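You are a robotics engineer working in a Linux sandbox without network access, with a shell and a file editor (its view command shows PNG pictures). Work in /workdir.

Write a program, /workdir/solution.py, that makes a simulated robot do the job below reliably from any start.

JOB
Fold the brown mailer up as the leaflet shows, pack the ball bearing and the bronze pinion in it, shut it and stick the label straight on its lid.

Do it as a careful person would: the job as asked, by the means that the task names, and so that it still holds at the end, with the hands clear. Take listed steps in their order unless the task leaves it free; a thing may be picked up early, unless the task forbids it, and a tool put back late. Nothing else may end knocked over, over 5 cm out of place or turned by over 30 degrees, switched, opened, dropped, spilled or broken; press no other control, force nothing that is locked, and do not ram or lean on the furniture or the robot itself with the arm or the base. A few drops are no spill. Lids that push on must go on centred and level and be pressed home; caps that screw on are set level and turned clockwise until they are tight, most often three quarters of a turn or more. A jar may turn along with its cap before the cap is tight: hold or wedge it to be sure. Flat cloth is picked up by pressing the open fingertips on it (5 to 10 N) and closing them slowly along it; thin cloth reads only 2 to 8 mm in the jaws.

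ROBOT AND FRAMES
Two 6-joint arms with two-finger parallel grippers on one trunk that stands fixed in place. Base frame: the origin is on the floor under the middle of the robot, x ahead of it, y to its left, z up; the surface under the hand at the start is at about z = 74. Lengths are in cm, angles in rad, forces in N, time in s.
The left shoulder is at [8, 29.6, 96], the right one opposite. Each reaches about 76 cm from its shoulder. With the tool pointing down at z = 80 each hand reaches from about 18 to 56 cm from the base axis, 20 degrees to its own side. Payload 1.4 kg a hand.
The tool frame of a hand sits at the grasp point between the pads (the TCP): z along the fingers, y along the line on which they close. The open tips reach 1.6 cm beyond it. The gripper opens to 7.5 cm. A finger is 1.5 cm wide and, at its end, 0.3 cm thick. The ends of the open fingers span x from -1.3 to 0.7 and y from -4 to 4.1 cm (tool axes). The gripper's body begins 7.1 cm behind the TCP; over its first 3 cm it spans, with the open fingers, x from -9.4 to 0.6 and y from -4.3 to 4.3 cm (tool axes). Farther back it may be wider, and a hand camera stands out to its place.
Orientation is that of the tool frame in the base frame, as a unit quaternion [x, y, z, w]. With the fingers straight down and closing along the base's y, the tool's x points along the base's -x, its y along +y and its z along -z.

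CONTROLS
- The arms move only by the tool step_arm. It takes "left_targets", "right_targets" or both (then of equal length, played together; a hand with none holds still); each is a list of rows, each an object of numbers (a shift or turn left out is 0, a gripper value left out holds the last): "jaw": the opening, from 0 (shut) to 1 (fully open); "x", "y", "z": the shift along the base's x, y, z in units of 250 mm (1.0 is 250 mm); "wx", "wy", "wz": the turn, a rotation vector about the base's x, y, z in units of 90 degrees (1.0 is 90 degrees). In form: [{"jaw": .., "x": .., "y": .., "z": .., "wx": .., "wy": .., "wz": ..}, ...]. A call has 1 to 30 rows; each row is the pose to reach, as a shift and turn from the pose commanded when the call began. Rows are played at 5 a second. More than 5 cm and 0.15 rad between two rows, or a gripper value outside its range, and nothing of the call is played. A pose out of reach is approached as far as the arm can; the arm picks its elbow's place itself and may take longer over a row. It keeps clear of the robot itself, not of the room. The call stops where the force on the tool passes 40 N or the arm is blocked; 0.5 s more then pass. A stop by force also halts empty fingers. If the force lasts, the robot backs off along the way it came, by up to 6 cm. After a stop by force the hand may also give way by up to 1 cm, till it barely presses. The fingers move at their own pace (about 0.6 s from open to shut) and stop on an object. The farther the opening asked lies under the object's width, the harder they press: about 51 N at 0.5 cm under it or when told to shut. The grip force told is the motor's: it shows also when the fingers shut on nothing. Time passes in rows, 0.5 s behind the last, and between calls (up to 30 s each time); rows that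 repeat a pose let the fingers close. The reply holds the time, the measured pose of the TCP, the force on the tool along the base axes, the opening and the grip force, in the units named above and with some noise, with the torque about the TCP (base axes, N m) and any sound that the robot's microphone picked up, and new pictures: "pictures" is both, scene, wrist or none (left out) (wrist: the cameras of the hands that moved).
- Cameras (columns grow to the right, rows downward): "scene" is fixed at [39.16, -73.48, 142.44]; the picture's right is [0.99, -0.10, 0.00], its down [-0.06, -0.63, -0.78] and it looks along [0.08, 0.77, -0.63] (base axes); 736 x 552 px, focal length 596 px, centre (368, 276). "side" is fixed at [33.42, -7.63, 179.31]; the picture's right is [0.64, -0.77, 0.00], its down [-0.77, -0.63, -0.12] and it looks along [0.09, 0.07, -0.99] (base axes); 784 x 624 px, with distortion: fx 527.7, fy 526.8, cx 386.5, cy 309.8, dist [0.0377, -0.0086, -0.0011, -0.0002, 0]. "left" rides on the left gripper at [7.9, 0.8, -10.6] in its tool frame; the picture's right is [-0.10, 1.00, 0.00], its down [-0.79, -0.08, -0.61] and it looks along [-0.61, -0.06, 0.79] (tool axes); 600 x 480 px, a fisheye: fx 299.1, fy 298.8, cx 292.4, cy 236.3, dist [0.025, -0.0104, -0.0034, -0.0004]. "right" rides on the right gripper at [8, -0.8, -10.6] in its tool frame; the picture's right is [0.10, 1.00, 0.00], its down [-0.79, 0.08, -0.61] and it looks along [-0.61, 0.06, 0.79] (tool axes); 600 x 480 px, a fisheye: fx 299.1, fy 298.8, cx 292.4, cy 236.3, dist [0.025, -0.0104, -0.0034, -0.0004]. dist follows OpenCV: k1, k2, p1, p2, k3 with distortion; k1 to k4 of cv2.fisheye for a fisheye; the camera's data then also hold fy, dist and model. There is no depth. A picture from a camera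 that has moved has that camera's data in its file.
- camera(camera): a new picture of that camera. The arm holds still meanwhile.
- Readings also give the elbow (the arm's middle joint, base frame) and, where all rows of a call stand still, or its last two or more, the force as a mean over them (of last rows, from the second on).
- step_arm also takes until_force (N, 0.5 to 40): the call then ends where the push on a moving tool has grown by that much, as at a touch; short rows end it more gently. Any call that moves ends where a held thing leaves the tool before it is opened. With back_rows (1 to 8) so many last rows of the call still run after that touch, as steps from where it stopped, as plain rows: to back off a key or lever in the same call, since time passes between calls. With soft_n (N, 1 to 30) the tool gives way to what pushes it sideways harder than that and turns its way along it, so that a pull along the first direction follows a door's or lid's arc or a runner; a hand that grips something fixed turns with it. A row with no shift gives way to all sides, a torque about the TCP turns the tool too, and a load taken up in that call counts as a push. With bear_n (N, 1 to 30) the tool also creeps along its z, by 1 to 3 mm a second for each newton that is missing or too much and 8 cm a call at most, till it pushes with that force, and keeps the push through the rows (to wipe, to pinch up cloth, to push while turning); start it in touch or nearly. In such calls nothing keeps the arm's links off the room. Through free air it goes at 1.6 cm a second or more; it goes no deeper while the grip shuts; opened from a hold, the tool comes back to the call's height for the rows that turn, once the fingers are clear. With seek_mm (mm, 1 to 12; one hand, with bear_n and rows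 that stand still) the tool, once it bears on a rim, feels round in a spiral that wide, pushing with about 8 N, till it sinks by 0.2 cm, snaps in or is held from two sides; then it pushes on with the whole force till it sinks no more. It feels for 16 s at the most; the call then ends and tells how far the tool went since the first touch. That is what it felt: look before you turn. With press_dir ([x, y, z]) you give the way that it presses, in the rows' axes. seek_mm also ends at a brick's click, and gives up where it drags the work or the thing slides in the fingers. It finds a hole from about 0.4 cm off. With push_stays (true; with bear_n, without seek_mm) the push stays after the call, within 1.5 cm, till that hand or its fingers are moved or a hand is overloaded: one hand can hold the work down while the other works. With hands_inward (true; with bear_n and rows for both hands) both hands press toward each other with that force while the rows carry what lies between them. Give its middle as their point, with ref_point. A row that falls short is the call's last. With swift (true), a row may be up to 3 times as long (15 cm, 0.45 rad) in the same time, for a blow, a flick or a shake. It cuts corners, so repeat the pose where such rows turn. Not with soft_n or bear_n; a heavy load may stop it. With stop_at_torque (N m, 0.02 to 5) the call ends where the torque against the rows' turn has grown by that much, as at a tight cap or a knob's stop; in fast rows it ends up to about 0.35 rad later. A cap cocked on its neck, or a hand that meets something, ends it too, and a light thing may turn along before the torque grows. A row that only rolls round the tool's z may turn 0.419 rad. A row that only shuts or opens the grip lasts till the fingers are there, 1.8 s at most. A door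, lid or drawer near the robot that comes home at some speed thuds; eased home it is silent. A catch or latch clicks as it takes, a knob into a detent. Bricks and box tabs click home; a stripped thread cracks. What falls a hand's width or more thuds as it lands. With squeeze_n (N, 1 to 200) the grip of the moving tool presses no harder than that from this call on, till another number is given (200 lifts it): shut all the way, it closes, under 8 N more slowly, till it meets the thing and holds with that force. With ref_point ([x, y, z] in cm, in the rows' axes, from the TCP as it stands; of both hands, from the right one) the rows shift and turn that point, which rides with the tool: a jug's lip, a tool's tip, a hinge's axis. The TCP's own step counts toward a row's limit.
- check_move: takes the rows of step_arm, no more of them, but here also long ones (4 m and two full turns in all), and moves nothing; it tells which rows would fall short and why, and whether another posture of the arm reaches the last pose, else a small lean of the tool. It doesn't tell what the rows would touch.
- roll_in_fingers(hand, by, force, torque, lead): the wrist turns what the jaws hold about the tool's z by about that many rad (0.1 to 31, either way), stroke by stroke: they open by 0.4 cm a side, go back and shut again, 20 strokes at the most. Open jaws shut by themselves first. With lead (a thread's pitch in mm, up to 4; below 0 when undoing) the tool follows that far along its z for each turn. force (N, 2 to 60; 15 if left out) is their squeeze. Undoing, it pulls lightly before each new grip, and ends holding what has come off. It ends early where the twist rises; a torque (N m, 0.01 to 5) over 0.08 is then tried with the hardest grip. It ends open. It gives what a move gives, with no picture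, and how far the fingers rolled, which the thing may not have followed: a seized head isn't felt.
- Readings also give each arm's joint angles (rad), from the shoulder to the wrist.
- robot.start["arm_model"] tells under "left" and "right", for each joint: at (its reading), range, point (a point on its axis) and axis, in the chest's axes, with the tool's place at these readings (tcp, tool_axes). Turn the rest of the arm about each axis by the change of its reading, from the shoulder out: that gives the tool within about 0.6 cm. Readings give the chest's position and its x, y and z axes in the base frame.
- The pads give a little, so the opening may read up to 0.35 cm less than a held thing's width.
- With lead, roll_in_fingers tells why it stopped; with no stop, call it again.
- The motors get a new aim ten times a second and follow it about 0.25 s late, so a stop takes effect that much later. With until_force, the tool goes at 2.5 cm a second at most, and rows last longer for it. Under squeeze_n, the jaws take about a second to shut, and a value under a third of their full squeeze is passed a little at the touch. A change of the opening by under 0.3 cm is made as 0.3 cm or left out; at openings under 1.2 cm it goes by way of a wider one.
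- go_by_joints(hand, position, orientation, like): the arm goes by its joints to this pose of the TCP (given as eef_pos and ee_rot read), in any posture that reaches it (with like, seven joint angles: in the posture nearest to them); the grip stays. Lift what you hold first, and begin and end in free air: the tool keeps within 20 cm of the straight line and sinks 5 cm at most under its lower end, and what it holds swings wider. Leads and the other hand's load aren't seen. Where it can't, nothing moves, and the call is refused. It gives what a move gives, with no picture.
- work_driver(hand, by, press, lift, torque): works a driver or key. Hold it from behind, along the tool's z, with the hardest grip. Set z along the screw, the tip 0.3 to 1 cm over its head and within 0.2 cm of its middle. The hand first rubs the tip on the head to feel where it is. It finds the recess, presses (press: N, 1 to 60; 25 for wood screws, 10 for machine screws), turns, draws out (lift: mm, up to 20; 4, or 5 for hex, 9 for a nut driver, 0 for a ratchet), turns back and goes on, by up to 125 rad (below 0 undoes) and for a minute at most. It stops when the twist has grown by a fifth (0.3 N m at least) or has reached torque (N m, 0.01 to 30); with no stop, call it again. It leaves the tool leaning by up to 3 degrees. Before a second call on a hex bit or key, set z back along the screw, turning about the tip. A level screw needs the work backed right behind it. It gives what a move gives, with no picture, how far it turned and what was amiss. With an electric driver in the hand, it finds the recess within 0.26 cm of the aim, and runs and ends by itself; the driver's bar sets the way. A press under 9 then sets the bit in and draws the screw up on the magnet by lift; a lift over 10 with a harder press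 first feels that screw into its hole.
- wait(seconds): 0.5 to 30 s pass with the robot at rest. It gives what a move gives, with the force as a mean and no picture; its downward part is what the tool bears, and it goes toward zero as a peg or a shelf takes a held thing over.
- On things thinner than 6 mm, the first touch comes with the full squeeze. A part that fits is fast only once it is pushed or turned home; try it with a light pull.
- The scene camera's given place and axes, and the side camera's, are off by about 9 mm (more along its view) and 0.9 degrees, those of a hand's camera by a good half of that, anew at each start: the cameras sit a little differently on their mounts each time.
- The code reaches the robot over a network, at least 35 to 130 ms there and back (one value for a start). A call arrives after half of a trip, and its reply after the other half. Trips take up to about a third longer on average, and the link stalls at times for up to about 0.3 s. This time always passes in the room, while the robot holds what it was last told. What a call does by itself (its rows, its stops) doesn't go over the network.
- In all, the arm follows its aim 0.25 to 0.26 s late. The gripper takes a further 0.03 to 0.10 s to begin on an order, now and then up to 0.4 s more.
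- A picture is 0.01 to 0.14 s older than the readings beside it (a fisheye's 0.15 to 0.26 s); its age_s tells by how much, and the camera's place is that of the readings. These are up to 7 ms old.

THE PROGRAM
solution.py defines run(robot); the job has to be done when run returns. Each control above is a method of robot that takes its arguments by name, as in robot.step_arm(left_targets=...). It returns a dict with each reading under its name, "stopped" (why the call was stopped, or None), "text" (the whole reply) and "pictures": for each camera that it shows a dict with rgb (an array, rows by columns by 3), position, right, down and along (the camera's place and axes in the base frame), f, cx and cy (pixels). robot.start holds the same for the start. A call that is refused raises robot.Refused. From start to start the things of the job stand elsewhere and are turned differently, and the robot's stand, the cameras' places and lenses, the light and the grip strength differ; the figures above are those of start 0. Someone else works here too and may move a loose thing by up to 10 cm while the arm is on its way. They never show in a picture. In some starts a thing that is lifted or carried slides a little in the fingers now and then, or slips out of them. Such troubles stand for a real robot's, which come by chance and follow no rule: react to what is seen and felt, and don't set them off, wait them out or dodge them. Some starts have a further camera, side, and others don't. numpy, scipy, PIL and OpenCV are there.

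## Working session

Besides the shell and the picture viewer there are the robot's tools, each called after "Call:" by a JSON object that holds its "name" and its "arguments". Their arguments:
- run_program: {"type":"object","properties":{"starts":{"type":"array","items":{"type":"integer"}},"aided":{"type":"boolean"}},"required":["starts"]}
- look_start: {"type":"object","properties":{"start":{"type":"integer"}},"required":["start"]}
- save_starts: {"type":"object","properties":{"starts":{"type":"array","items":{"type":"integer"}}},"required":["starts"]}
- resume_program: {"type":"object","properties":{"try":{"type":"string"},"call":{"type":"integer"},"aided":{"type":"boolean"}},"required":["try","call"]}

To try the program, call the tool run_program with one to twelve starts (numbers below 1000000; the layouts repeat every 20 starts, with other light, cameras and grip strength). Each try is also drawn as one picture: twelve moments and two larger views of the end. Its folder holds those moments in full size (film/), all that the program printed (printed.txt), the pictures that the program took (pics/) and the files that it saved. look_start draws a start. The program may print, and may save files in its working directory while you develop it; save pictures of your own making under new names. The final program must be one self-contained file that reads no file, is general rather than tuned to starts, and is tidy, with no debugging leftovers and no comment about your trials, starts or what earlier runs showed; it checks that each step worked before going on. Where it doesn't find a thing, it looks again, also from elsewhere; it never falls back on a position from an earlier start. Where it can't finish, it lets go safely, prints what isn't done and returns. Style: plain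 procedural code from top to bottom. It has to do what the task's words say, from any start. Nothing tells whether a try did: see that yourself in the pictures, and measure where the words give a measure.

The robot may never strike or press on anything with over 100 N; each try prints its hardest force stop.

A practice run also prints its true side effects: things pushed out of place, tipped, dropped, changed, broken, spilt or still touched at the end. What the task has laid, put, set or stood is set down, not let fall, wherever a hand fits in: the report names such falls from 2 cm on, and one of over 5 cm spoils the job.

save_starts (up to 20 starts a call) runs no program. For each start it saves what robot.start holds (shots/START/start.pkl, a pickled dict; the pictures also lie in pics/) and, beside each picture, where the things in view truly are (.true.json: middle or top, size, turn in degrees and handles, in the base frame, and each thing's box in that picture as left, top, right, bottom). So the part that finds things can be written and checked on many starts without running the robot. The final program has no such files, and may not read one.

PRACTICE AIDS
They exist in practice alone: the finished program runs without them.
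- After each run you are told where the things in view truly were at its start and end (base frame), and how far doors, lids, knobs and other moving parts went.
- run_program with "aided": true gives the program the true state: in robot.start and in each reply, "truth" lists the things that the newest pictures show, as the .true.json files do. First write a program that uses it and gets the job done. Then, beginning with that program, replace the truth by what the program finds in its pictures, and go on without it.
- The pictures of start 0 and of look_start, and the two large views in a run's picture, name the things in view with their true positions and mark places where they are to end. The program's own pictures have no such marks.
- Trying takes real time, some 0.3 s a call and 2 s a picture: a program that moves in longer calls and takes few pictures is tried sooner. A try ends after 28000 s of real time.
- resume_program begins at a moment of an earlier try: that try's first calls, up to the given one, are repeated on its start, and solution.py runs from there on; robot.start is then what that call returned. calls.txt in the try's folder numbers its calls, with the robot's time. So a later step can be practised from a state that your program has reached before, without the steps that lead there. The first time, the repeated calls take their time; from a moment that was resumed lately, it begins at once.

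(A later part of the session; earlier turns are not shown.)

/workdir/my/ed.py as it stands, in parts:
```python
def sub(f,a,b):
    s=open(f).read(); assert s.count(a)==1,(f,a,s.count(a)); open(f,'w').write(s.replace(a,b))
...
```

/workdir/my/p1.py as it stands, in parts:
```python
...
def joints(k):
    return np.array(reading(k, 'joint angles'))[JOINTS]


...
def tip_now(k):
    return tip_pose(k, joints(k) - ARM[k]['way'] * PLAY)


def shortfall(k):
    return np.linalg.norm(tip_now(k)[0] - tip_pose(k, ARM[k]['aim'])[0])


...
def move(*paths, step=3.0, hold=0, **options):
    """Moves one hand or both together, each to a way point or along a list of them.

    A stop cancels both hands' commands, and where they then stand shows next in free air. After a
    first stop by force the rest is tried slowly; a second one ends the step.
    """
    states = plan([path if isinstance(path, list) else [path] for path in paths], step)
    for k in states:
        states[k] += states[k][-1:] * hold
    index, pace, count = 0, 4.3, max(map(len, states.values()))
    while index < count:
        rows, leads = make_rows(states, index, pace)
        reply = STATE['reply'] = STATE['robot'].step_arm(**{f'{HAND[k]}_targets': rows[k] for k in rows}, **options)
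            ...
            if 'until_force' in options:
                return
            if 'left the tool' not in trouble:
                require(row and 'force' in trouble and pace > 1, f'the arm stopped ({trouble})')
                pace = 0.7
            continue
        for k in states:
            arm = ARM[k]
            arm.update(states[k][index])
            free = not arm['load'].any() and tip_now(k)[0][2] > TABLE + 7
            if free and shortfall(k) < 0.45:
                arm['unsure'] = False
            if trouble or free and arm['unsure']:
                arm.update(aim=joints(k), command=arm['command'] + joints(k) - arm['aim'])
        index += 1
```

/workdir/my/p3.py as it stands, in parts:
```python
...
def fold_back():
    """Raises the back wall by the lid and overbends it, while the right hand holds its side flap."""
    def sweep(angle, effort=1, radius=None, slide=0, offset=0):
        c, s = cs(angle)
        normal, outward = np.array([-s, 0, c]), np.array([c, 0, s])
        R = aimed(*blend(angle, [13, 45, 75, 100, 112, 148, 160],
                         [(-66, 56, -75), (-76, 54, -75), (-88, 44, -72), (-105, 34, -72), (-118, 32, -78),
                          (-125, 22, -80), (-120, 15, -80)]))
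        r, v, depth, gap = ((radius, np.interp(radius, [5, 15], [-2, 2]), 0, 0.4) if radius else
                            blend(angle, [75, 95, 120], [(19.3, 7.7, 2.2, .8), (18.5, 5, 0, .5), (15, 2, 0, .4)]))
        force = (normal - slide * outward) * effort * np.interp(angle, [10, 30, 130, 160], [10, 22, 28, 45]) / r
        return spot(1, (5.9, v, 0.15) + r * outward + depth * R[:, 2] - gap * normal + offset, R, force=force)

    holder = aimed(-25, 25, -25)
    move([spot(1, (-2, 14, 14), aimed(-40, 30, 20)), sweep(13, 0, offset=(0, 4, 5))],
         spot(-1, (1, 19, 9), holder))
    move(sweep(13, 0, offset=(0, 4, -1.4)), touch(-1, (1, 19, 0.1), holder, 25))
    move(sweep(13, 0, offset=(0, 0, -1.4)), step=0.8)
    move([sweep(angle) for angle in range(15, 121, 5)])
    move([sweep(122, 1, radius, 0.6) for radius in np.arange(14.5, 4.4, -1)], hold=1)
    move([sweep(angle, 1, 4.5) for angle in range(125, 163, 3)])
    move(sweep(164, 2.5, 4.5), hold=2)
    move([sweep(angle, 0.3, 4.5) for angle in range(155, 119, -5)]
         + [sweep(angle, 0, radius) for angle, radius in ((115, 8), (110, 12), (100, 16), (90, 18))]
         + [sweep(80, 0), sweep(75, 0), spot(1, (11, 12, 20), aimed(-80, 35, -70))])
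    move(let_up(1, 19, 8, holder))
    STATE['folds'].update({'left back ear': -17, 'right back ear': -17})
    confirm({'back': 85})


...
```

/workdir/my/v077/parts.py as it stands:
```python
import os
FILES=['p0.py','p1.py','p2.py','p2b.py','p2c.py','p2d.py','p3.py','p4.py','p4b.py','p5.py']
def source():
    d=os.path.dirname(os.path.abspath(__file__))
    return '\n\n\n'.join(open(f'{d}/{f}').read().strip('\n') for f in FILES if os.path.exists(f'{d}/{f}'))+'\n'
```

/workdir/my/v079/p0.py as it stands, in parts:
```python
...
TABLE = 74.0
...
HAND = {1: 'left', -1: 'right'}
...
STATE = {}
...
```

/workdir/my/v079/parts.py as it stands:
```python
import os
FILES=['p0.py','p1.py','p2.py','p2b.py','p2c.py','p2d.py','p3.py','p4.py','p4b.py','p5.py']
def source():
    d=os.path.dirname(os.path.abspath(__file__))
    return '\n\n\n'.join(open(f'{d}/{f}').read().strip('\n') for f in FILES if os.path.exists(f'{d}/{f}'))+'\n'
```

```bash
cd /workdir/my; cat p4.py p4b.py
```

```text
# ---------------------------------------------------------------- packing and shutting

def slide_box(target):
    """Slides the box to a new pose, clamped between the two hands."""
    R = aimed(-40, 35, -40)

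    def clamp(k, v, z=2.5, force=0):
        return spot(k, (0, v, z), R, force=(0, -force, 0))

    both(lambda k: [clamp(k, 15, 12), clamp(k, 11.5), clamp(k, 9.6), clamp(k, 9.6, force=4)], step=2, hold=1)
    start, paths = STATE['box'], {1: [], -1: []}
    for part in np.linspace(0.1, 1, 10):
        STATE['box'] = start + (target - start) * part
        for k in HAND:
            paths[k].append(clamp(k, 9.6, force=4))
    both(paths.get, hold=1)
    both(lambda k: [clamp(k, 9.6), clamp(k, 11.5), clamp(k, 15, 12)], step=2)
    locate()


def centre_box():
    if np.any(np.abs(STATE['box'] - PACKING_PLACE) > [2, 3, 10]):
        slide_box(PACKING_PLACE)


def find_part(name):
    """Looks for a part in the box, on its board, and then round about."""
    over_box = in_box((-5, 0, 13))
    for point in (over_box, (44, 34, 89), (40, 24, 89), (48, 38, 89), (36, 38, 89), (48, 26, 89)):
        move([spot(1, (-5, 19, 13), aimed(0, 5), 1)] * bool((point[1] > 20) != (tip_now(1)[0][1] > 20))
             + [goal(1, point, aimed(0, 5), 1)], hold=1)
        centre = see_part(name, look(1), np.add(point, (4, 0, 0)), 14)
        if centre is not None:
            return centre
    raise RuntimeError(f'the {name} is not to be seen')


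def holds(name):
    return abs(reading(1, 'width') - PARTS[name]['diameter']) < 0.6


def take_part(name, centre, tilt):
    """Looks at a part once more from close by and, if it still lies there, grips and lifts it."""
    R = aimed(np.degrees(np.arctan2(centre[1] - 29.6, centre[0] - 8)), tilt)
    move([goal(1, centre + [0, 0, 9], R, 1), goal(1, centre + [0, 0, 4], R, 1)], hold=1)
    seen = see_part(name, look(1), centre, 2)
    if seen is not None:
        grasp = seen - [0, 0, 0.4]
        move([goal(1, grasp + [0, 0, 3], R, 1), goal(1, grasp, R, 1)], step=1, hold=1)
        move(goal(1, grasp, R), hold=3, squeeze_n=200)
        move(goal(1, grasp + [0, 0, 2.5], R, 1 - holds(name), -down(PARTS[name]['weight'])))
    return holds(name)


def put_part(name, u, v, tilt):
    """Carries a part low over the table, lifts it over the wall and sets it on the box's floor."""
    R, force, jaw = aimed(0, tilt), -down(PARTS[name]['weight']), (PARTS[name]['diameter'] + 0.6) / 7.5
    for point in ((u - 1.5, 19, 4.5), (u - 1.5, 17, 8.5), (u - 1, v, 8.5)):
        move(spot(1, point, R, force=force))
        if not holds(name):
            return
    move([spot(1, (u, v, 1.5), R, force=force), spot(1, (u, v, 0.7), R, force=down(2))], step=1, hold=1)
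    move(spot(1, (u, v, 0.7), R, jaw), hold=3)
    move([spot(1, (u - 0.3, 0.8 * v, 4), R, jaw), spot(1, (u - 1.5, 0.8 * v, 9), R, jaw)], step=2)


def pack(name, u, v, tilt):
    for _ in range(6):
        centre = find_part(name)
        locate()
        if np.all(np.abs(rz(-STATE['box'][2]) @ (centre - in_box((0, 0, 0)))) < [5, 8, 3]):
            return
        if take_part(name, centre, tilt):
            put_part(name, u, v, tilt)
        move(goal(1, [*tip_now(1)[0][:2], TABLE + 11], tip_now(1)[1], 1))
    raise RuntimeError(f'the {name} does not get into the box')


def by_wing(k, v, ahead, angle, **more):
    """A way point half way up the open lid, so far ahead of it, with the jaws set for a wing at this angle."""
    return spot(k, (6.11 - ahead, v, 12.4), aimed(angle - 90, 58 + angle / 11), **more)


def crease_wings():
    """Both hands pinch the lid's wings and turn them forward, the last stretch one after the other."""
    def pinch(k, angle, radius, jaw=0, twist=0):
        c, s = cs(angle)
        return by_wing(k, 8.23 + radius * c, radius * s, angle, jaw=jaw, torque=(0, 0, twist))

    centre_box()
    both(lambda k: [spot(k, (0, 20, 17), aimed(-45, 40), 0.5), pinch(k, 0, 8, 0.5), pinch(k, 0, 2, 0.5)])
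    both(lambda k: pinch(k, 0, 2), hold=4, squeeze_n=200)
    require(all(holds_card(k) for k in HAND), 'a wing is not in the jaws')
    both(lambda k: [pinch(k, angle, 2, 0, min(angle, 15)) for angle in range(10, 51, 10)])
    for k in HAND:
        move([pinch(k, angle, 2, 0, 15) for angle in range(55, 116, 10)], hold=2)
        move([pinch(k, angle, 2) for angle in range(105, 54, -10)])
    both(lambda k: pinch(k, 55, 2, 0.3), hold=2)
    both(lambda k: [pinch(k, 55, 7, 0.3), pinch(k, 0, 7)])
    STATE['folds']['lid'] = 0
    confirm({'left wing': 55, 'right wing': 55})


def fold_wings():
    """A finger of each hand sweeps a wing round, and then the jaws squeeze it flat on the lid."""
    def sweep(k, angle, effort=1):
        c, s = cs(angle)
        r, behind = blend(angle, [95, 150], [(3.7, 1.2), (2.6, 0.6)])
        ahead = r * s - 0.3 * c
        force = np.array([-max(c, 0), -s, 0]) * effort * np.interp(angle, [50, 75], [0, 11]) / r
        return by_wing(k, 8.23 + r * c + 0.3 * s, ahead, 0, jaw=max(0, ahead + behind) / 7.5, finger=-1, force=force)

    centre_box()
    both(lambda k: [by_wing(k, 15.2, 0, 0)] + [sweep(k, angle) for angle in range(0, 91, 10)], hold=1)
    both(lambda k: [sweep(k, angle) for angle in range(100, 141, 10)], hold=1)
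    both(lambda k: [sweep(k, 155, 0.5), by_wing(k, 5.63, 0.3, 0)], hold=4)
    flat = all(0.3 < reading(k, 'width') < 0.9 for k in HAND)
    both(lambda k: [sweep(k, angle, 0) for angle in range(150, 69, -20)], hold=1)
    both(lambda k: [by_wing(k, 15, 3, 0, jaw=0.55, finger=-1), spot(k, (2, 20, 18), aimed(-45, 40))])
    require(flat, 'the jaws did not get both wings flat on the lid')
    confirm({'left wing': 95, 'right wing': 95})


def on_tuck(opening, bend, radius, v, outside):
    """A point by the tuck flap, with the lid open and the flap bent by these angles."""
    (lid_c, lid_s), (c, s) = cs(opening), cs(opening - bend)
    return np.array([5.9 - 11.44 * lid_c - radius * c + outside * s, v, 6.2 + 11.44 * lid_s + radius * s + outside * c])


def fold_tuck():
    """The right hand bends the tuck flap while it leans the lid back; the left holds the box down."""
    def pinch(opening, bend, jaw=0, effort=0, radius=2):
        c, s = cs(opening)
        return spot(-1, on_tuck(opening, bend, radius, 0, 0), astride(opening - bend, 36), jaw, 0,
                    3.2 * effort * np.array([s, 0, c]), (0, -20 * effort, 0))

    def holder(point, force=0):
        return spot(1, point, astride(65, 52), force=down(force))

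    centre_box()
    move([spot(-1, (2, 16, 24), astride(80, 45), 0.5), spot(-1, on_tuck(91, 0, 4, 11, 0), astride(91, 50), 0.5),
          spot(-1, on_tuck(91, 0, 2.5, 4, 0), astride(91, 45), 0.5), pinch(91, 0, 0.5)],
         [holder((-3, 14, 12)), holder((-2.5, 7.3, 8)), holder((-2.5, 7.3, 5.9))])
    move(pinch(91, 0), holder((-2.5, 7.3, 5.9), 15), hold=5)
    require(holds_card(-1), 'the tuck flap is not in the jaws')
    move([pinch(91 + 59 * part, 142 * part, 0, min(1, 8 * part)) for part in np.linspace(0.05, 1, 20)], hold=2)
    move([pinch(150 - 65 * part, 142 - 67 * part, 0, 1 - 1.3 * part) for part in np.linspace(0.1, 1, 10)], hold=1)
    move(pinch(88, 74, 0.35), hold=2)
    move([pinch(88, 74, 0.35, 0, 7), spot(-1, (-4, 16, 20), astride(50, 45))],
         [holder((-2.5, 7.3, 5.9)), holder((-3, 12, 10))])
    STATE['folds']['lid'] = -8
    confirm({'tuck': 73})


def close_lid():
    """The left jaws straddle the lid's corner, keep the flap bent, guide it in and press the lid home."""
    def straddle(opening, bend, gap=0, force=(0, 0, 0)):
        pitch = min(opening, 88) + 22
        across, normal = (np.array([s, 0, c]) for c, s in (cs(pitch), cs(opening)))
        point = on_tuck(opening, bend, 3.7, 3, 0.14)
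        width = (0.14 + gap - (point - on_tuck(opening, 0, 0, 3, 0)) @ normal) / (across @ normal)
        return spot(1, point + across * width / 2, astride(pitch, np.interp(pitch, [60, 110], [35, 58])),
                    min(1, width / 7.5), 0, force)

    def bending(bend):
        opening = np.interp(bend, [85, 124], [rest, 88])
        c, s = cs(opening - bend)
        force = np.interp(bend, [72, 142], [0, 19]) * np.interp(bend, [100, 124], [1, 0.3]) / 3.7
        return straddle(opening, bend, np.interp(bend, [80, 124], [2, 0]), -force * np.array([s, 0, c]))

    def lowering(opening):
        c, s = cs(opening)
        return straddle(opening, 124, 0, np.interp(opening, [40, 80], [0.5, 2]) * np.array([c, 0, -s])
                        - np.interp(opening, [70, 88], [1.75, 0]) * np.array([s, 0, c]))

    def pressing(opening, force, width=6.5, pitch=88):
        return spot(1, on_tuck(opening, 0, -3.4, 3, 0.14), astride(pitch, 35), width / 7.5, 1, down(force))

    centre_box()
    rest = np.clip(180 - STATE['angles']['back'] - STATE['angles']['lid'], 85, 105)
    move([spot(1, (-2, 16, 21), astride(90, 55), 0.7), straddle(rest, 45, 2.5), straddle(rest, 60, 2.2)])
    move([bending(bend) for bend in range(70, 125, 6)], hold=2)
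    move([lowering(opening) for opening in range(84, 17, -4)], hold=1)
    move([pressing(19, 3, 3.6, 55), pressing(17, 3, 4, 65), pressing(15, 3, 4.8, 75), pressing(13, 3, 6.5, 86)], hold=1)
    move([pressing(opening, 4) for opening in (10, 7, 4, 0)], hold=1)
    move(pressing(0, 10), hold=2)
    move([pressing(5, 0), pressing(20, 0)])
    move([spot(1, point, astride(85, 35), 0.9) for point in ((-4, 8, 16), (-4, 16, 18))])
    confirm({'lid': 91})
    STATE['folds']['tuck'] = 88


# ---------------------------------------------------------------- labelling

LID = 6.2
LABEL_PLACE = np.array([-0.3, -2.1, LID])


def over_feeder():
    """Looks for the label from above its feeder, and then from round about."""
    for point in ((45, -30, 92), (44, -24, 93), (42, -37, 93), (38, -30, 95)):
        move(goal(-1, point, aimed(0, 5), 1), hold=1)
        found = see_label(look(-1), (point[0] + 2, point[1], 0), FEEDER, 12)
        if found:
            return found
    raise RuntimeError('the label is not to be seen')


def peel_label():
    """Pinches the label's free end between level jaws and draws it up off the feeder."""
    move(spot(-1, (-3, 22, 17), WALL_GRIP, 1))
    centre, heading = over_feeder()
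    STATE['roll'] = 90 if heading > 3 else -90
    if STATE['roll'] > 0:
        move(spot(-1, (-3, 22, 17), WALL_GRIP))
        slide_box(np.array([43.5, 1, 22]))
        move(spot(-1, (-3, 22, 17), WALL_GRIP, 1))
        centre, heading = over_feeder()

    def at(ahead, up, jaw=0):
        return goal(-1, centre + rz(heading) @ [ahead, 0, up], aimed(heading, 47, STATE['roll']), jaw)

    move([at(-4, 9, 0.3), at(-5, 3, 0.3)], hold=1)
    centre, heading = see_label(look(-1), (*centre[:2], heading), FEEDER, 2)
    move([at(-4.8, 0, 0.3), at(-2.6, 0, 0.3)], step=1, hold=1)
    move(at(-2.6, 0), hold=4)
    move([at(-2.4, 1.5), at(-1.8, 3)], step=0.5, hold=1)
    move([at(-0.5, 5), at(0, 9)], step=0.7, hold=1)


def stick_label():
    """Lays the label's far end on the lid, holds it with the left fingertips, lets go and presses it on."""
    def at(ahead, up, jaw=0, pitch=28):
        azimuth = STATE['box'][2] - held[2]
        tip = in_box(LABEL_PLACE + [ahead, 0, up]) - rz(azimuth) @ [*held[:2], 0]
        return goal(-1, tip, aimed(azimuth, 90 - pitch, STATE['roll']), jaw)

    def dab(ahead, left=0, up=0.2, force=0):
        return spot(1, LABEL_PLACE + [ahead, left, up], astride(95, 55), force=down(force))

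    lookout, held = spot(1, (4, 3, 16), aimed(-75, 15), 1), np.array([2.6, 0, 0])
    move([at(0.6, 10), at(0.4, 5.5)], lookout, hold=1)
    azimuth = STATE['box'][2]
    locate()
    held = label_in_hand(azimuth, 28)
    require(held is not None, 'the label is not in the jaws')
    move([at(0.8, 4.5), at(0.8, 3.2), at(0.3, 2), at(0, 0.7)], step=0.6, hold=1)
    move([spot(1, point, astride(95, 55)) for point in ((5, 8, 15), (4, 4, 10))] + [dab(2.8, 0, 1.4), dab(2.8, force=6)],
         hold=2)
    move(at(0, 0.7, 0.15), hold=3)
    move([at(-1.4, 0.8, 0.15), at(-3.9, 1, 0.15), at(-4.4, 4, 0.15, 32)], step=0.6)
    move(dab(2.8, 0, 1.4), goal(-1, in_box((-6, -20, 17)), aimed(STATE['box'][2], 40, STATE['roll']), 0.3))
    for left in (0, 1.9, -1.9):
        for ahead in (2.9, 1, -1, -2.9):
            move([dab(ahead, left, 1.4), dab(ahead, left, force=6), dab(ahead, left, force=6), dab(ahead, left, 1.4)])
    move([spot(1, (0, 6, 13), astride(95, 55)), lookout], hold=1)
    locate()
    found = see_label(STATE['views'][-2], (*in_box(LABEL_PLACE)[:2], STATE['box'][2]), TABLE + LID, 3)
    move(parked(1))
    require(found and abs(found[1] - STATE['box'][2]) < 6, 'the label does not lie straight on the lid')
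```

```bash
cd /workdir/my; cat p2c.py p2d.py; cat dev_extra.py; cat mk.py
```

```text
def hinge(placed, name):
    """A point on a panel's hinge, the hinge's axis, and which panels turn with it."""
    parent, point, axis, _ = PANELS[name]
    R, t = placed[parent]
    carried = {name}
    for other, panel in PANELS.items():
        if panel[0] in carried:
            carried.add(other)
    return R @ point + t, R @ axis, np.array([other in carried for other in PANELS])


def fit_box(views, box, folds):
    """Fits the box's pose and the given folds to the views; also tells how many edge points agree."""
    x = expected = np.r_[box, list(folds.values())]
    spread = np.r_[3, 3, 10, [4] * len(folds), [0.1] * 3 * len(views)]
    for reach in (1.6, 1.1, 0.7, 0.45, 0.3):
        placed = frames(x[:3], dict(zip(folds, x[3:])))
        hinges = [(placed['base'][1], [0, 0, 1], np.ones(len(PANELS)))] + [hinge(placed, name) for name in folds]
        jacobians, misses = [], []
        for index, view in enumerate(views):
            pixels = max(2, round(reach * view['f'] / np.linalg.norm(view['p'] - placed['base'][1])))
            points, owner, slope, errors = card_edges(view, placed, pixels)
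            turns = [np.radians(np.cross(points - origin, slope) @ axis) * carried[owner]
                     for origin, axis, carried in hinges]
            own_shift = np.kron(np.eye(len(views))[index], slope)
            jacobians.append(np.c_[slope[:, :2], np.transpose(turns), own_shift] / max(pixels / 4, 0.8))
            misses.append(errors / max(pixels / 4, 0.8))
        pull = np.r_[expected - x, np.zeros(3 * len(views))] / spread ** 2
        step, _, weights = robust_step(np.vstack(jacobians), np.concatenate(misses), 1, np.diag(spread ** -2.0), pull)
        x = x + step[:len(x)]
    return x[:3], dict(zip(folds, x[3:])), weights.sum()


def locate(folds=None):
    """Finds the mailer anew with all cameras, expecting these newly made folds."""
    STATE['folds'].update(folds or {})
    views = STATE['views'] = [look(camera) for camera in (*STATE['cameras'], 1, -1)]
    guesses = [STATE['box'], search(views[:-2], STATE['box'], STATE['folds'], [(2, 6, 8, 3), (.7, 2, 3, 2)])]
    box, angles, matches = max((fit_box(views, guess, STATE['folds']) for guess in guesses), key=lambda fit: fit[2])
    require(matches > 100, 'the mailer is not to be seen')
    STATE.update(box=box, angles=angles, matches=matches)


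def coverage(view, placed):
    """How much more card than table (cm2) a view shows within the mailer's outline."""
    pixels = (silhouette(view, placed) * (np.int8(view['card']) - view['table'])).sum()
    return pixels * (np.linalg.norm(view['p'] - placed['base'][1]) / view['f']) ** 2


def rim_contrast(view, placed, name):
    """The share of a panel's free rim along which a view shows an edge."""
    origin, axis, _ = hinge(placed, name)
    rim = place(placed[name], RIMS[name])
    free = np.linalg.norm(np.cross(rim - origin, axis), axis=1) > 1
    a, b = project(view, rim[free]), project(view, np.roll(rim, -1, 0)[free])
    normals = (b - a)[:, ::-1] * [1, -1] / (np.linalg.norm(b - a, axis=1)[:, None] + 1e-9)
    offsets = np.arange(-3, 4)[:, None] * max(1, 0.12 * view['f'] / np.linalg.norm(view['p'] - rim.mean(0)))
    line = sample(view['light'], (a + b)[:, None] / 2 + offsets * normals[:, None])
    return np.tanh(np.abs(cv2.blur(line[:, 2:] - line[:, :-2], (1, 3))).max(1) / 0.15).mean()


def seen_fold(name, before, wanted):
    """The angle of a fold that the last views bear out best; the wanted one has the benefit of the doubt."""
    def likeness(angle):
        placed = frames(STATE['box'], {**STATE['angles'], name: angle})
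        return (sum(coverage(view, placed) for view in views) / 125 + 0.2 * (angle > wanted - 13)
                + np.mean([rim_contrast(view, placed, name) for view in close]))

    views = STATE['views']
    close = [dict(view, light=lightness(view)) for view in [v for v in views if v['name'] in name] or views[-2:]]
    return max(np.arange(wanted + 9, before - 3, -3), key=likeness)


def confirm(folds):
    """Finds the mailer anew and checks that these folds were made and stayed."""
    before = {name: min(STATE['folds'].get(name, 0), wanted - 15) for name, wanted in folds.items()}
    locate(folds)
    seen = {name: seen_fold(name, before[name], wanted) for name, wanted in folds.items()}
    short = {name: angle for name, angle in seen.items() if angle < folds[name] - 13}
    STATE['folds'].update(short)
    require(not short, f"the {' and the '.join(short)} did not stay folded")


def table_edge(views):
    """The x at which the table begins, from the views that look down on its near edge."""
    x = np.arange(18, 36, 0.1)
    grid = np.stack(np.meshgrid(x, np.arange(-18, 24.0), TABLE), -1)[:, :, 0]
    rises = []
    for view in views:
        pixels = project(view, grid)
        top = sample(view['table'], pixels)
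        off = (1 - top - sample(view['card'], pixels)) * (sample(view['rgb'][..., 1], pixels) > 30)
        rises.append((top[:, 6:] * off[:, :-6]).sum(0) * (view['p'][0] > x[3:-3] + 3))
    return x[3:-3][np.convolve(np.sum(rises, 0), np.hanning(9), 'same').argmax()]


# ---------------------------------------------------------------- finding the parts and the label

BOARD = TABLE + 1.2
FEEDER = TABLE + 7.5
PARTS = {'ball bearing': dict(diameter=5.2, height=1.6, weight=1.3, rings=(1.4, 1.9, 2.4), red=(0.08, 0.36)),
         'bronze pinion': dict(diameter=5.5, height=1.7, weight=2.7, rings=(1.0, 0.55, 2.0), red=(0.52, 1.5))}
CIRCLE = np.array([(*cs(angle), 0) for angle in range(0, 360, 30)])


def see_part(name, view, near, reach):
    """A part's centre, known by its colour and by a dark ring between two light ones; or None."""
    part, light, red = PARTS[name], lightness(view), tints(view['rgb'])[0]
    tint = (red > part['red'][0]) & (red < part['red'][1])

    def score(points):
        pixels = project(view, points).reshape(len(points), 3, -1, 2)
        first, dark, second = np.moveaxis(sample(light, pixels), 1, 0)
        return np.tanh((np.minimum(first, second) - dark) / 0.6).mean(1) * sample(tint, pixels).mean((1, 2))

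    for floor in (BOARD, TABLE):
        cloud = np.concatenate([CIRCLE * radius for radius in part['rings']]) + [0, 0, floor + part['height']]
        pose, best = scan(score, cloud, (*near[:2], 0), [(0.25, reach * 4, 0, 0), (0.05, 5, 0, 0)])
        if sample(view['table'], project(view, 3.6 * CIRCLE + [*pose[:2], floor])).mean() < 0.6:
            break
    STATE['score'] = best
    return np.array([*pose[:2], floor + part['height'] / 2]) if best > 0.25 else None


def label_rim(margin):
    """Points along the label's edges, so far outside them."""
    ends = [(side * (3.8 + margin), v, 0) for side in (1, -1) for v in np.linspace(-2.3, 2.3, 6)]
    return np.array(ends + [(u, side * (2.85 + margin), 0) for side in (1, -1) for u in np.linspace(-3.2, 3.2, 8)])


def fit_label(views, plane, pose, reach, turns):
    """The white label's pose near the given one within a plane (its axes and origin), and how well it fits."""
    blues = [np.log(np.float32(view['rgb'][..., 2]) + 6) for view in views]

    def score(points):
        rims = [np.split(sample(blue, project(view, points @ plane[0].T + plane[1])), 2, 1)
                for view, blue in zip(views, blues)]
        return sum(np.tanh((inside - outside) / 0.4).mean(1) for inside, outside in rims)

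    for margin, rounds in ((0.35, [(0.4, int(reach / 0.4), 6, turns)]), (0.12, [(.12, 4, 1.5, 4), (.04, 3, .4, 4)])):
        pose, best = scan(score, np.r_[label_rim(-margin), label_rim(margin)], pose, rounds)
    STATE['score'] = best
    return pose, best


def see_label(view, near, z, reach):
    """The centre and the heading of the label that lies level at this height; or None."""
    pose, best = fit_label([view], (np.eye(3), (0, 0, z)), near, reach, 9)
    return (np.array([*pose[:2], z]), pose[2]) if best > 0.4 else None


def label_in_hand(azimuth, pitch):
    """The label's pose in the right jaws, from the fingertips: ahead, to the left and turned; or None."""
    views, tip = [STATE['views'][0], STATE['views'][-2]], tip_now(-1)[0]
    pose, best = max((fit_label(views, (rz(azimuth) @ ry(pitch + droop), tip), (2.6, 0, 0), 2, 6)
                      for droop in range(-4, 17, 2)), key=lambda fit: fit[1])
    STATE['score'] = best
    return pose if best > 0.45 else None
_see_part = see_part
def see_part(name, view, *a):
    c = _see_part(name, view, *a); record('part', [view], name=name, args=a); t = DEV['truth'].get(name)
    say(f"  @{DEV['calls']} {name[:6]} {c} s{STATE['score']:.2f}", *(['true', np.array(t['centre']) + DEV['gauge'] * [1, 1, 0]] if t else [])); return c
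_see_label = see_label
def true_label():
    t = DEV['truth'].get('label'); return ['true', np.r_[np.array(t['centre']) + DEV['gauge'] * [1, 1, 0], t['yaw'] + 90 + DEV['gauge'][2]], 'tilt', t['tilt']] if t else []
def see_label(view, *a):
    c = _see_label(view, *a); record('label', [view], args=a)
    say(f"  @{DEV['calls']} label {c and np.r_[c[0], c[1]]} s{STATE['score']:.2f}", *true_label(), *(['inbox', rz(-STATE['box'][2]) @ (c[0] - in_box((0, 0, 0))), round(c[1] - STATE['box'][2], 1)] if c and a[1] < FEEDER else [])); return c
_label_in_hand = label_in_hand
def label_in_hand(*a):
    c = _label_in_hand(*a); record('held', STATE['views'], args=a, tip=tip_now(-1)[0]); say(f"  @{DEV['calls']} held {c} s{STATE['score']:.2f} tip {tip_now(-1)[0]} az {a[0]:.1f}", *true_label()); return c
_seen_fold = seen_fold
def seen_fold(name, *a):
    s = _seen_fold(name, *a); say(f"  seen {abbr(name)} {s:.0f} want {a[1]} true {true_folds().get(name, -99):.0f}"); return s
_move = move
def move(*paths, **k):
    was = {h: ARM[h]['unsure'] for h in HAND}
    _move(*paths, **k)
    say('sf', *(f"{HAND[h][0]}{shortfall(h):.1f}" + ' @resolved' * (was[h] and not ARM[h]['unsure']) for h in HAND))
"""mk.py [RUNDIR STAGE] [NAME=VALUE...] -> solution.py with harness;  mk.py final -> plain"""
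import sys,glob,pickle
sys.path.insert(0,'/workdir/my'); from parts import source
a=[x for x in sys.argv[1:] if '=' not in x]; opts=[x for x in sys.argv[1:] if '=' in x]; s=source()
if a!=['final']:
    res=None
    if a:
        d=glob.glob(f'/workdir/runs/{a[0]}*')[0]; call,res=pickle.load(open(d+'/marks.pkl','rb'))[int(a[1])]; print('resume',d.split('/')[-1],'call',call)
    s+='\n_run = run; _prepare = prepare; CHEAT = 0; NOSIDE = 0; FILM = None; END = 99\n'+''.join(o+'\n' for o in opts)+'RESUME = %r\n'%res+open('/workdir/my/dev.py').read().replace('    else: prepare(spy)\n','    else: _prepare(spy)\n')+'def prepare(robot): pass\n'+open('/workdir/my/dev_extra.py').read()
open('/workdir/solution.py','w').write(s); compile(s,'solution.py','exec'); print(len(source().splitlines()),'lines')
```

```bash
cd /workdir/my
cat > e6.py <<'E'
from ed import *
sub('p1.py', """            arm.update(states[k][index])
            free = not arm['load'].any() and tip_now(k)[0][2] > TABLE + 7
            if free and shortfall(k) < 0.45:
                arm['unsure'] = False
            if trouble or free and arm['unsure']:
                arm.update(aim=joints(k), command=arm['command'] + joints(k) - arm['aim'])
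""", """            arm.update(states[k][index])
            arm['unsure'] |= any(key.startswith(f'{HAND[k]} hand out of reach') for key in reply)
            if arm['unsure'] and not arm['load'].any() and tip_now(k)[0][2] > TABLE + 7:
                arm['unsure'] = shortfall(k) > 0.45
                if arm['unsure']:
                    arm.update(aim=joints(k), command=arm['command'] + joints(k) - arm['aim'])
""")
sub('p1.py', """    A stop cancels both hands' commands, and where they then stand shows next in free air. After a
    first stop by force the rest is tried slowly; a second one ends the step.""",
"""    A stop or a pose out of reach alters the commands; how they then stand shows next in free air.
    After a first stop by force the rest is tried slowly; a second one ends the step.""")
s=open('p2d.py').read().replace("    STATE['score'] = best\n",""); open('p2d.py','w').write(s)
sub('p2c.py', "STATE.update(box=box, angles=angles, matches=matches)", "STATE.update(box=box, angles=angles)")
open('dev_extra.py','a').write('''_scan = scan
def scan(*a):
    r = _scan(*a); STATE['score'] = r[1]; return r
_fit_box = fit_box
def fit_box(*a):
    r = _fit_box(*a); STATE['matches'] = r[2]; return r
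''')
E
python3 e6.py; sed -n '/^def move/,$p' p1.py; grep -h "out of reach" ../runs/0[5-8]*/full.txt | sed 's/.*\(left\|right\) hand out/\1 out/' | cut -c1-220 | sort | uniq -c | sort -rn | head -20
```

```text
def move(*paths, step=3.0, hold=0, **options):
    """Moves one hand or both together, each to a way point or along a list of them.

    A stop or a pose out of reach alters the commands; how they then stand shows next in free air.
    After a first stop by force the rest is tried slowly; a second one ends the step.
    """
    states = plan([path if isinstance(path, list) else [path] for path in paths], step)
    for k in states:
        states[k] += states[k][-1:] * hold
    index, pace, count = 0, 4.3, max(map(len, states.values()))
    while index < count:
        rows, leads = make_rows(states, index, pace)
        reply = STATE['reply'] = STATE['robot'].step_arm(**{f'{HAND[k]}_targets': rows[k] for k in rows}, **options)
        STATE['sounds'] += reply.get('heard') or ''
        trouble = reply['stopped'] or next((reply[key] for key in reply if 'out of reach' in key), None)
        row = re.search(r'row (\d+)', trouble or '')
        index = leads[min(len(leads), int(row.group(1))) - 1] if row else leads[-1]
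        if reply['stopped']:
            for k in HAND:
                states.setdefault(k, [{key: ARM[k][key] for key in ('aim', 'way', 'command', 'load', 'jaw')}] * count)
                resync(k, unsure=True)
            options.pop('squeeze_n', None)
            if 'until_force' in options:
                return
            if 'left the tool' not in trouble:
                require(row and 'force' in trouble and pace > 1, f'the arm stopped ({trouble})')
                pace = 0.7
            continue
        for k in states:
            arm = ARM[k]
            arm.update(states[k][index])
            arm['unsure'] |= any(key.startswith(f'{HAND[k]} hand out of reach') for key in reply)
            if arm['unsure'] and not arm['load'].any() and tip_now(k)[0][2] > TABLE + 7:
                arm['unsure'] = shortfall(k) > 0.45
                if arm['unsure']:
                    arm.update(aim=joints(k), command=arm['command'] + joints(k) - arm['aim'])
        index += 1
     27 left out of reach, approached as far as the arm can: row 1 (row 1: the arm would meet the other arm; short by 1.8 cm and 0.122 rad)
     23 left out of reach, approached as far as the arm can: row 1 (row 1: the arm would meet the other arm; short by 1.7 cm and 0.122 rad)
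     18 left out of reach, approached as far as the arm can: row 1 (row 1: the arm would meet the other arm; short by 1.6 cm and 0.122 rad)
     11 left out of reach, approached as far as the arm can: row 1 (row 1: the arm would meet the other arm; short by 1.5 cm and 0.122 rad)
     10 left out of reach, approached as far as the arm can: row 1 (row 1: the arm would meet the other arm; short by 2.1 cm and 0.122 rad)
      9 left out of reach, approached as far as the arm can: row 1 (row 1: the arm would meet the other arm; short by 2.0 cm and 0.122 rad)
      9 left out of reach, approached as far as the arm can: row 1 (row 1: the arm would meet the other arm; short by 1.0 cm and 0.087 rad)
      8 left out of reach, approached as far as the arm can: row 1 (row 1: the arm would meet the other arm; short by 1.9 cm and 0.122 rad)
      8 left out of reach, approached as far as the arm can: row 1 (row 1: the arm would meet the other arm; short by 1.8 cm and 0.105 rad)
      8 left out of reach, approached as far as the arm can: row 1 (row 1: the arm would meet the other arm; short by 1.6 cm and 0.105 rad)
      7 left out of reach, approached as far as the arm can: row 1 (row 1: the arm would meet the other arm; short by 1.7 cm and 0.105 rad)
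      6 left out of reach, approached as far as the arm can: row 1 (row 1: the arm would meet the other arm; short by 0.9 cm and 0.07 rad)
      5 right out of reach, approached as far as the arm can: row 1 (row 1: the arm would meet the robot's body; short by 4.0 cm and 0.017 rad)
      5 right out of reach, approached as far as the arm can: row 1 (row 1: the arm would meet the robot's body; short by 3.2 cm and 0.0 rad)
      4 right out of reach, approached as far as the arm can: row 1 (row 1: the arm would meet the robot's body; short by 3.8 cm and 0.017 rad)
      4 left out of reach, approached as far as the arm can: row 1 (row 1: the arm would meet the other arm; short by 2.4 cm and 0.07 rad)
      4 left out of reach, approached as far as the arm can: row 1 (row 1: the arm would meet the other arm; short by 2.3 cm and 0.07 rad)
      4 left out of reach, approached as far as the arm can: row 1 (row 1: the arm would meet the other arm; short by 2.0 cm and 0.105 rad)
      4 left out of reach, approached as far as the arm can: row 1 (row 1: the arm would meet the other arm; short by 1.9 cm and 0.07 rad)
      4 left out of reach, approached as far as the arm can: row 1 (row 1: the arm would meet the other arm; short by 1.2 cm and 0.087 rad)
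```

```bash
cd /workdir/my; cat > e6.py <<'E'
from ed import *
sub('p1.py', """            arm['unsure'] |= any(key.startswith(f'{HAND[k]} hand out of reach') for key in reply)
            if arm['unsure'] and not arm['load'].any() and tip_now(k)[0][2] > TABLE + 7:
                arm['unsure'] = shortfall(k) > 0.45
                if arm['unsure']:
                    arm.update(aim=joints(k), command=arm['command'] + joints(k) - arm['aim'])
""", """            short = any(key.startswith(f'{HAND[k]} hand out of reach') for key in reply)
            free = not arm['load'].any() and tip_now(k)[0][2] > TABLE + 7
            if free and shortfall(k) < 0.45:
                arm['unsure'] = False
            if short or free and arm['unsure']:
                arm.update(aim=joints(k), command=arm['command'] + joints(k) - arm['aim'], unsure=True)
""")
E
python3 e6.py; python3 mk.py final; cat dryall.sh; python3 dry2.py 7 "usecal(7)" 2>&1 | tail -25; python3 mk.py final
```

```text
1403 lines
seq 0 19 | xargs -P2 -I{} sh -c "python3 dry2.py {} \"$1\" 2>&1 | grep -v -E 'right table.*plate|^calls|peel the label right feeder 0.[3-9] [0-9]* f[mp]' | sed 's/^/{}: /'"
1 crease the back wall right table -6.1 58 plate
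2 fold the front wall right table -3.5 65 plate
3 fold the back wall right platform 2.1 73 cam
9 fold the right wall right table -0.1 166 plate
16 peel the label right feeder 0.5 235 fm row 0 [ 47.5 -25.   83. ] [ 53.9 -28.9  77.7]
17 stick the label on arms 1.5 238 fm fm {'left': 1.0, 'right': 0.3}
calls 257
1403 lines
```

```bash
cd /workdir/my; cat dry2.py | head -70; cat dry_extra.py | head -40
```

```text
"""dry run of the assembled program; usage: dry2.py START [python statements]"""
import sys,pickle,json,glob,numpy as np
from scipy.spatial.transform import Rotation as Rot
sys.path.insert(0,'/workdir/my'); import kin,geo,srch
from parts import source
exec(source())
np.set_printoptions(precision=1,suppress=True,linewidth=200)
SH={'front':'F','back':'B','lid':'LID','tuck':'tuck'}
for s in('left','right'):
    for n,c in(('front ear','fe'),('back ear','be'),('outer wall','o'),('wall top','t'),('inner wall','i'),('wing','w')): SH[f'{s} {n}']=s[0]+c
CUR=['']; WORST={}; ARMS_GAP=1.5
def warn(key,val,*more):
    k=(CUR[0],key)
    if k not in WORST or val<WORST[k][0]: WORST[k]=(round(float(val),1),*more)
class Fake:
    class Refused(Exception): pass
    def __init__(s,n):
        s.start=pickle.load(open(f'/workdir/shots/{n}/start.pkl','rb')); s.A=kin.load(s.start)
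        s.T={t['name']:t for f in glob.glob(f'/workdir/shots/{n}/pics/*.true.json') for t in json.load(open(f))['things']}
        s.q={h:np.array(s.start[h+'_joint angles'])[kin.J] for h in s.A}; s.t=0; s.jaw={h:1 for h in s.A}
        f=s.T['label']; s.feeder=(f['centre']+rz(f['yaw']+90)@[4.45,0,-3.8],rz(f['yaw']+90))
    def reply(s):
        r=dict(s.start); r['pictures']={}; r['heard']='click, click'
        for h in s.A: r[h+'_joint angles']=list(np.insert(s.q[h],2,0))
        return r
    def step_arm(s,**k):
        s.t+=1; hs=[h for h in s.A if h+'_targets' in k]; P0={h:kin.fk(s.A[h],s.q[h]) for h in hs}; last={h:np.zeros(6) for h in hs}
        for i in range(len(k[hs[0]+'_targets'])):
            for h in hs:
                row=k[h+'_targets'][i]; s.jaw[h]=row.get('jaw',s.jaw[h])
                x=np.array([row[a] for a in('x','y','z','wx','wy','wz')])*np.r_[[25]*3,[np.pi/2]*3]
                if np.linalg.norm(x[:3]-last[h][:3])>5 or (Rot.from_rotvec(x[3:])*Rot.from_rotvec(last[h][3:]).inv()).magnitude()>.15: warn('row too long',0,s.t)
                last[h]=x; s.q[h],e=kin.ik(s.A[h],P0[h][0]+x[:3],Rot.from_rotvec(x[3:]).as_matrix()@P0[h][1],s.q[h])
                if e>.3: warn(h+' range',-e,s.t,np.degrees(s.q[h]).round())
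            if i%3 and i<len(k[hs[0]+'_targets'])-1: continue
            D={h:geo.parts(h,s.q[h],s.jaw[h],s.A[h]) for h in s.A}
            for h in hs:
                x=geo.platform(D[h])
                if x[0]<2.2: warn(h+' platform',x[0],s.t,x[1])
                for n,v in D[h].items():
                    if n not in('fm','fp') and v[v[:,0]>28,2].min(initial=99)<74.7: warn(h+' table',v[:,2].min()-74,s.t,n)
                    d=np.linalg.norm(np.maximum(abs((v-s.feeder[0])@s.feeder[1])-[6,6,3.75],0),axis=1).min()
                    if d<1.5: warn(h+' feeder',d,s.t,n,'row',i,kin.fk(s.A[h],s.q[h])[0],s.feeder[0])
            x=geo.between(D['left'],D['right'])
            if x[0]<ARMS_GAP: warn('arms',x[0],s.t,*x[1:],s.jaw)
        return s.reply()
_inv=inverse
def inverse(model,tip,R,q):
    q,e=_inv(model,tip,R,q)
    if e>.1: warn('IK '+('l' if model is ARM[1]['real'] else 'r'),-e,robot.t+1,np.degrees(q).round())
    return q,e
def locate(folds=None): STATE['folds'].update(folds or {}); STATE['angles']=dict(STATE['folds'])
def look(c): return None
def search(*a): return None
def table_edge(v): return 28
def require(*a): pass
def calibrate(*a):
    m=robot.T['brown mailer']; STATE['box']=np.array([*m['centre'][:2],m['yaw']+90.]); return True
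robot=Fake(int(sys.argv[1])); SKIP=()
exec(open('/workdir/my/dry_extra.py').read())
if len(sys.argv)>2: exec(sys.argv[2])
prepare(robot)
for i,(text,_,step,*args) in enumerate(STEPS):
    CUR[0]=f'{i} {text}'; step(*args)
for k,v in WORST.items(): print(*k,*v)
print('calls',robot.t)
def find_label(*a): t=robot.T['label']; return np.array(t['centre']),t['yaw']+90
def usecal(n):
    A=pickle.load(open(f'/workdir/my/cal_{n}.pkl','rb'))[0]; c=calibrate
    def cal(*a):
        for k in HAND: ARM[k].update(errors=A[k]['errors'],real=corrected(ARM[k]['nominal'],A[k]['errors']))
        return c(*a)
    globals().update(calibrate=cal,table_edge=lambda v:{2:27.35,7:27.2,16:27.6,11:28.75}[n])
def see_label(*a): return find_label()
PACKED=set()
def see_part(name,view,near,reach):
    c=in_box((0,0,1)) if name in PACKED else np.array(robot.T[name]['centre'])
    return c if np.abs(c-near)[:2].max()<reach else None
def holds(name): return tip_now(1)[0][2]>0
_put=put_part
def put_part(name,*a): PACKED.add(name); _put(name,*a)
def confirm(f): locate(f)
def label_in_hand(*a): return np.array([2.6,0,0])
STATE['views']=[0,0,0]
```

```bash
cd /workdir/my; cp p3.py /tmp/p3.keep; for h in "-25, 25, -25" "-45, 25, -25" "-45, 25, -10" "-50, 28, -30" "-35, 25, -10"; do sed "s/holder = aimed(-25, 25, -25)/holder = aimed($h)/" /tmp/p3.keep > p3.py; echo "$h"; sed 's/x\[0\]<2.2/x[0]<4.2/' dry2.py > /tmp/dry3.py; python3 /tmp/dry3.py 7 "usecal(7); table_edge=lambda v:26.2; del STEPS[4:]" 2>&1 | grep -E '^3'; done; cp /tmp/p3.keep p3.py; echo; python3 /tmp/dry3.py 7 "usecal(7); table_edge=lambda v:26.2"
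```

```text
-25, 25, -25
3 fold the back wall right platform 1.2 73 cam
-45, 25, -25
3 fold the back wall right platform 3.2 73 cam
-45, 25, -10
3 fold the back wall right platform 4.0 73 cam
-50, 28, -30
3 fold the back wall right platform 2.9 73 cam
-35, 25, -10
3 fold the back wall right platform 2.5 73 cam

1 crease the back wall left platform 1.3 62 fm
1 crease the back wall right table -5.8 58 plate
2 fold the front wall left platform 1.6 66 fm
2 fold the front wall right table -3.2 65 plate
3 fold the back wall right platform 1.2 73 cam
7 fold the left wall left platform 2.2 141 cam
9 fold the right wall right platform 3.0 166 cam
9 fold the right wall right table 0.1 166 plate
16 peel the label right feeder 0.5 235 fm row 0 [ 47.5 -25.   83. ] [ 53.9 -28.9  77.7]
17 stick the label on arms 1.5 238 fm fm {'left': 1.0, 'right': 0.3}
calls 257
```

```bash
cd /workdir/my; sed -i "s/holder = aimed(-25, 25, -25)/holder = aimed(-45, 25, -25)/" p3.py; python3 dry2.py 2 "usecal(2)"; python3 mk.py final; python3 -m pyflakes ../solution.py 2>&1 | head; mkdir -p v083; cp p*.py v083/
```

```text
1 crease the back wall right table -6.5 58 plate
2 fold the front wall right table -3.9 65 plate
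9 fold the right wall right table -0.6 165 plate
16 peel the label right feeder 0.6 241 fp row 4 [ 44.5 -35.   82.9] [ 51.5 -31.8  77.7]
calls 263
1403 lines
python3.13: No module named pyflakes
```

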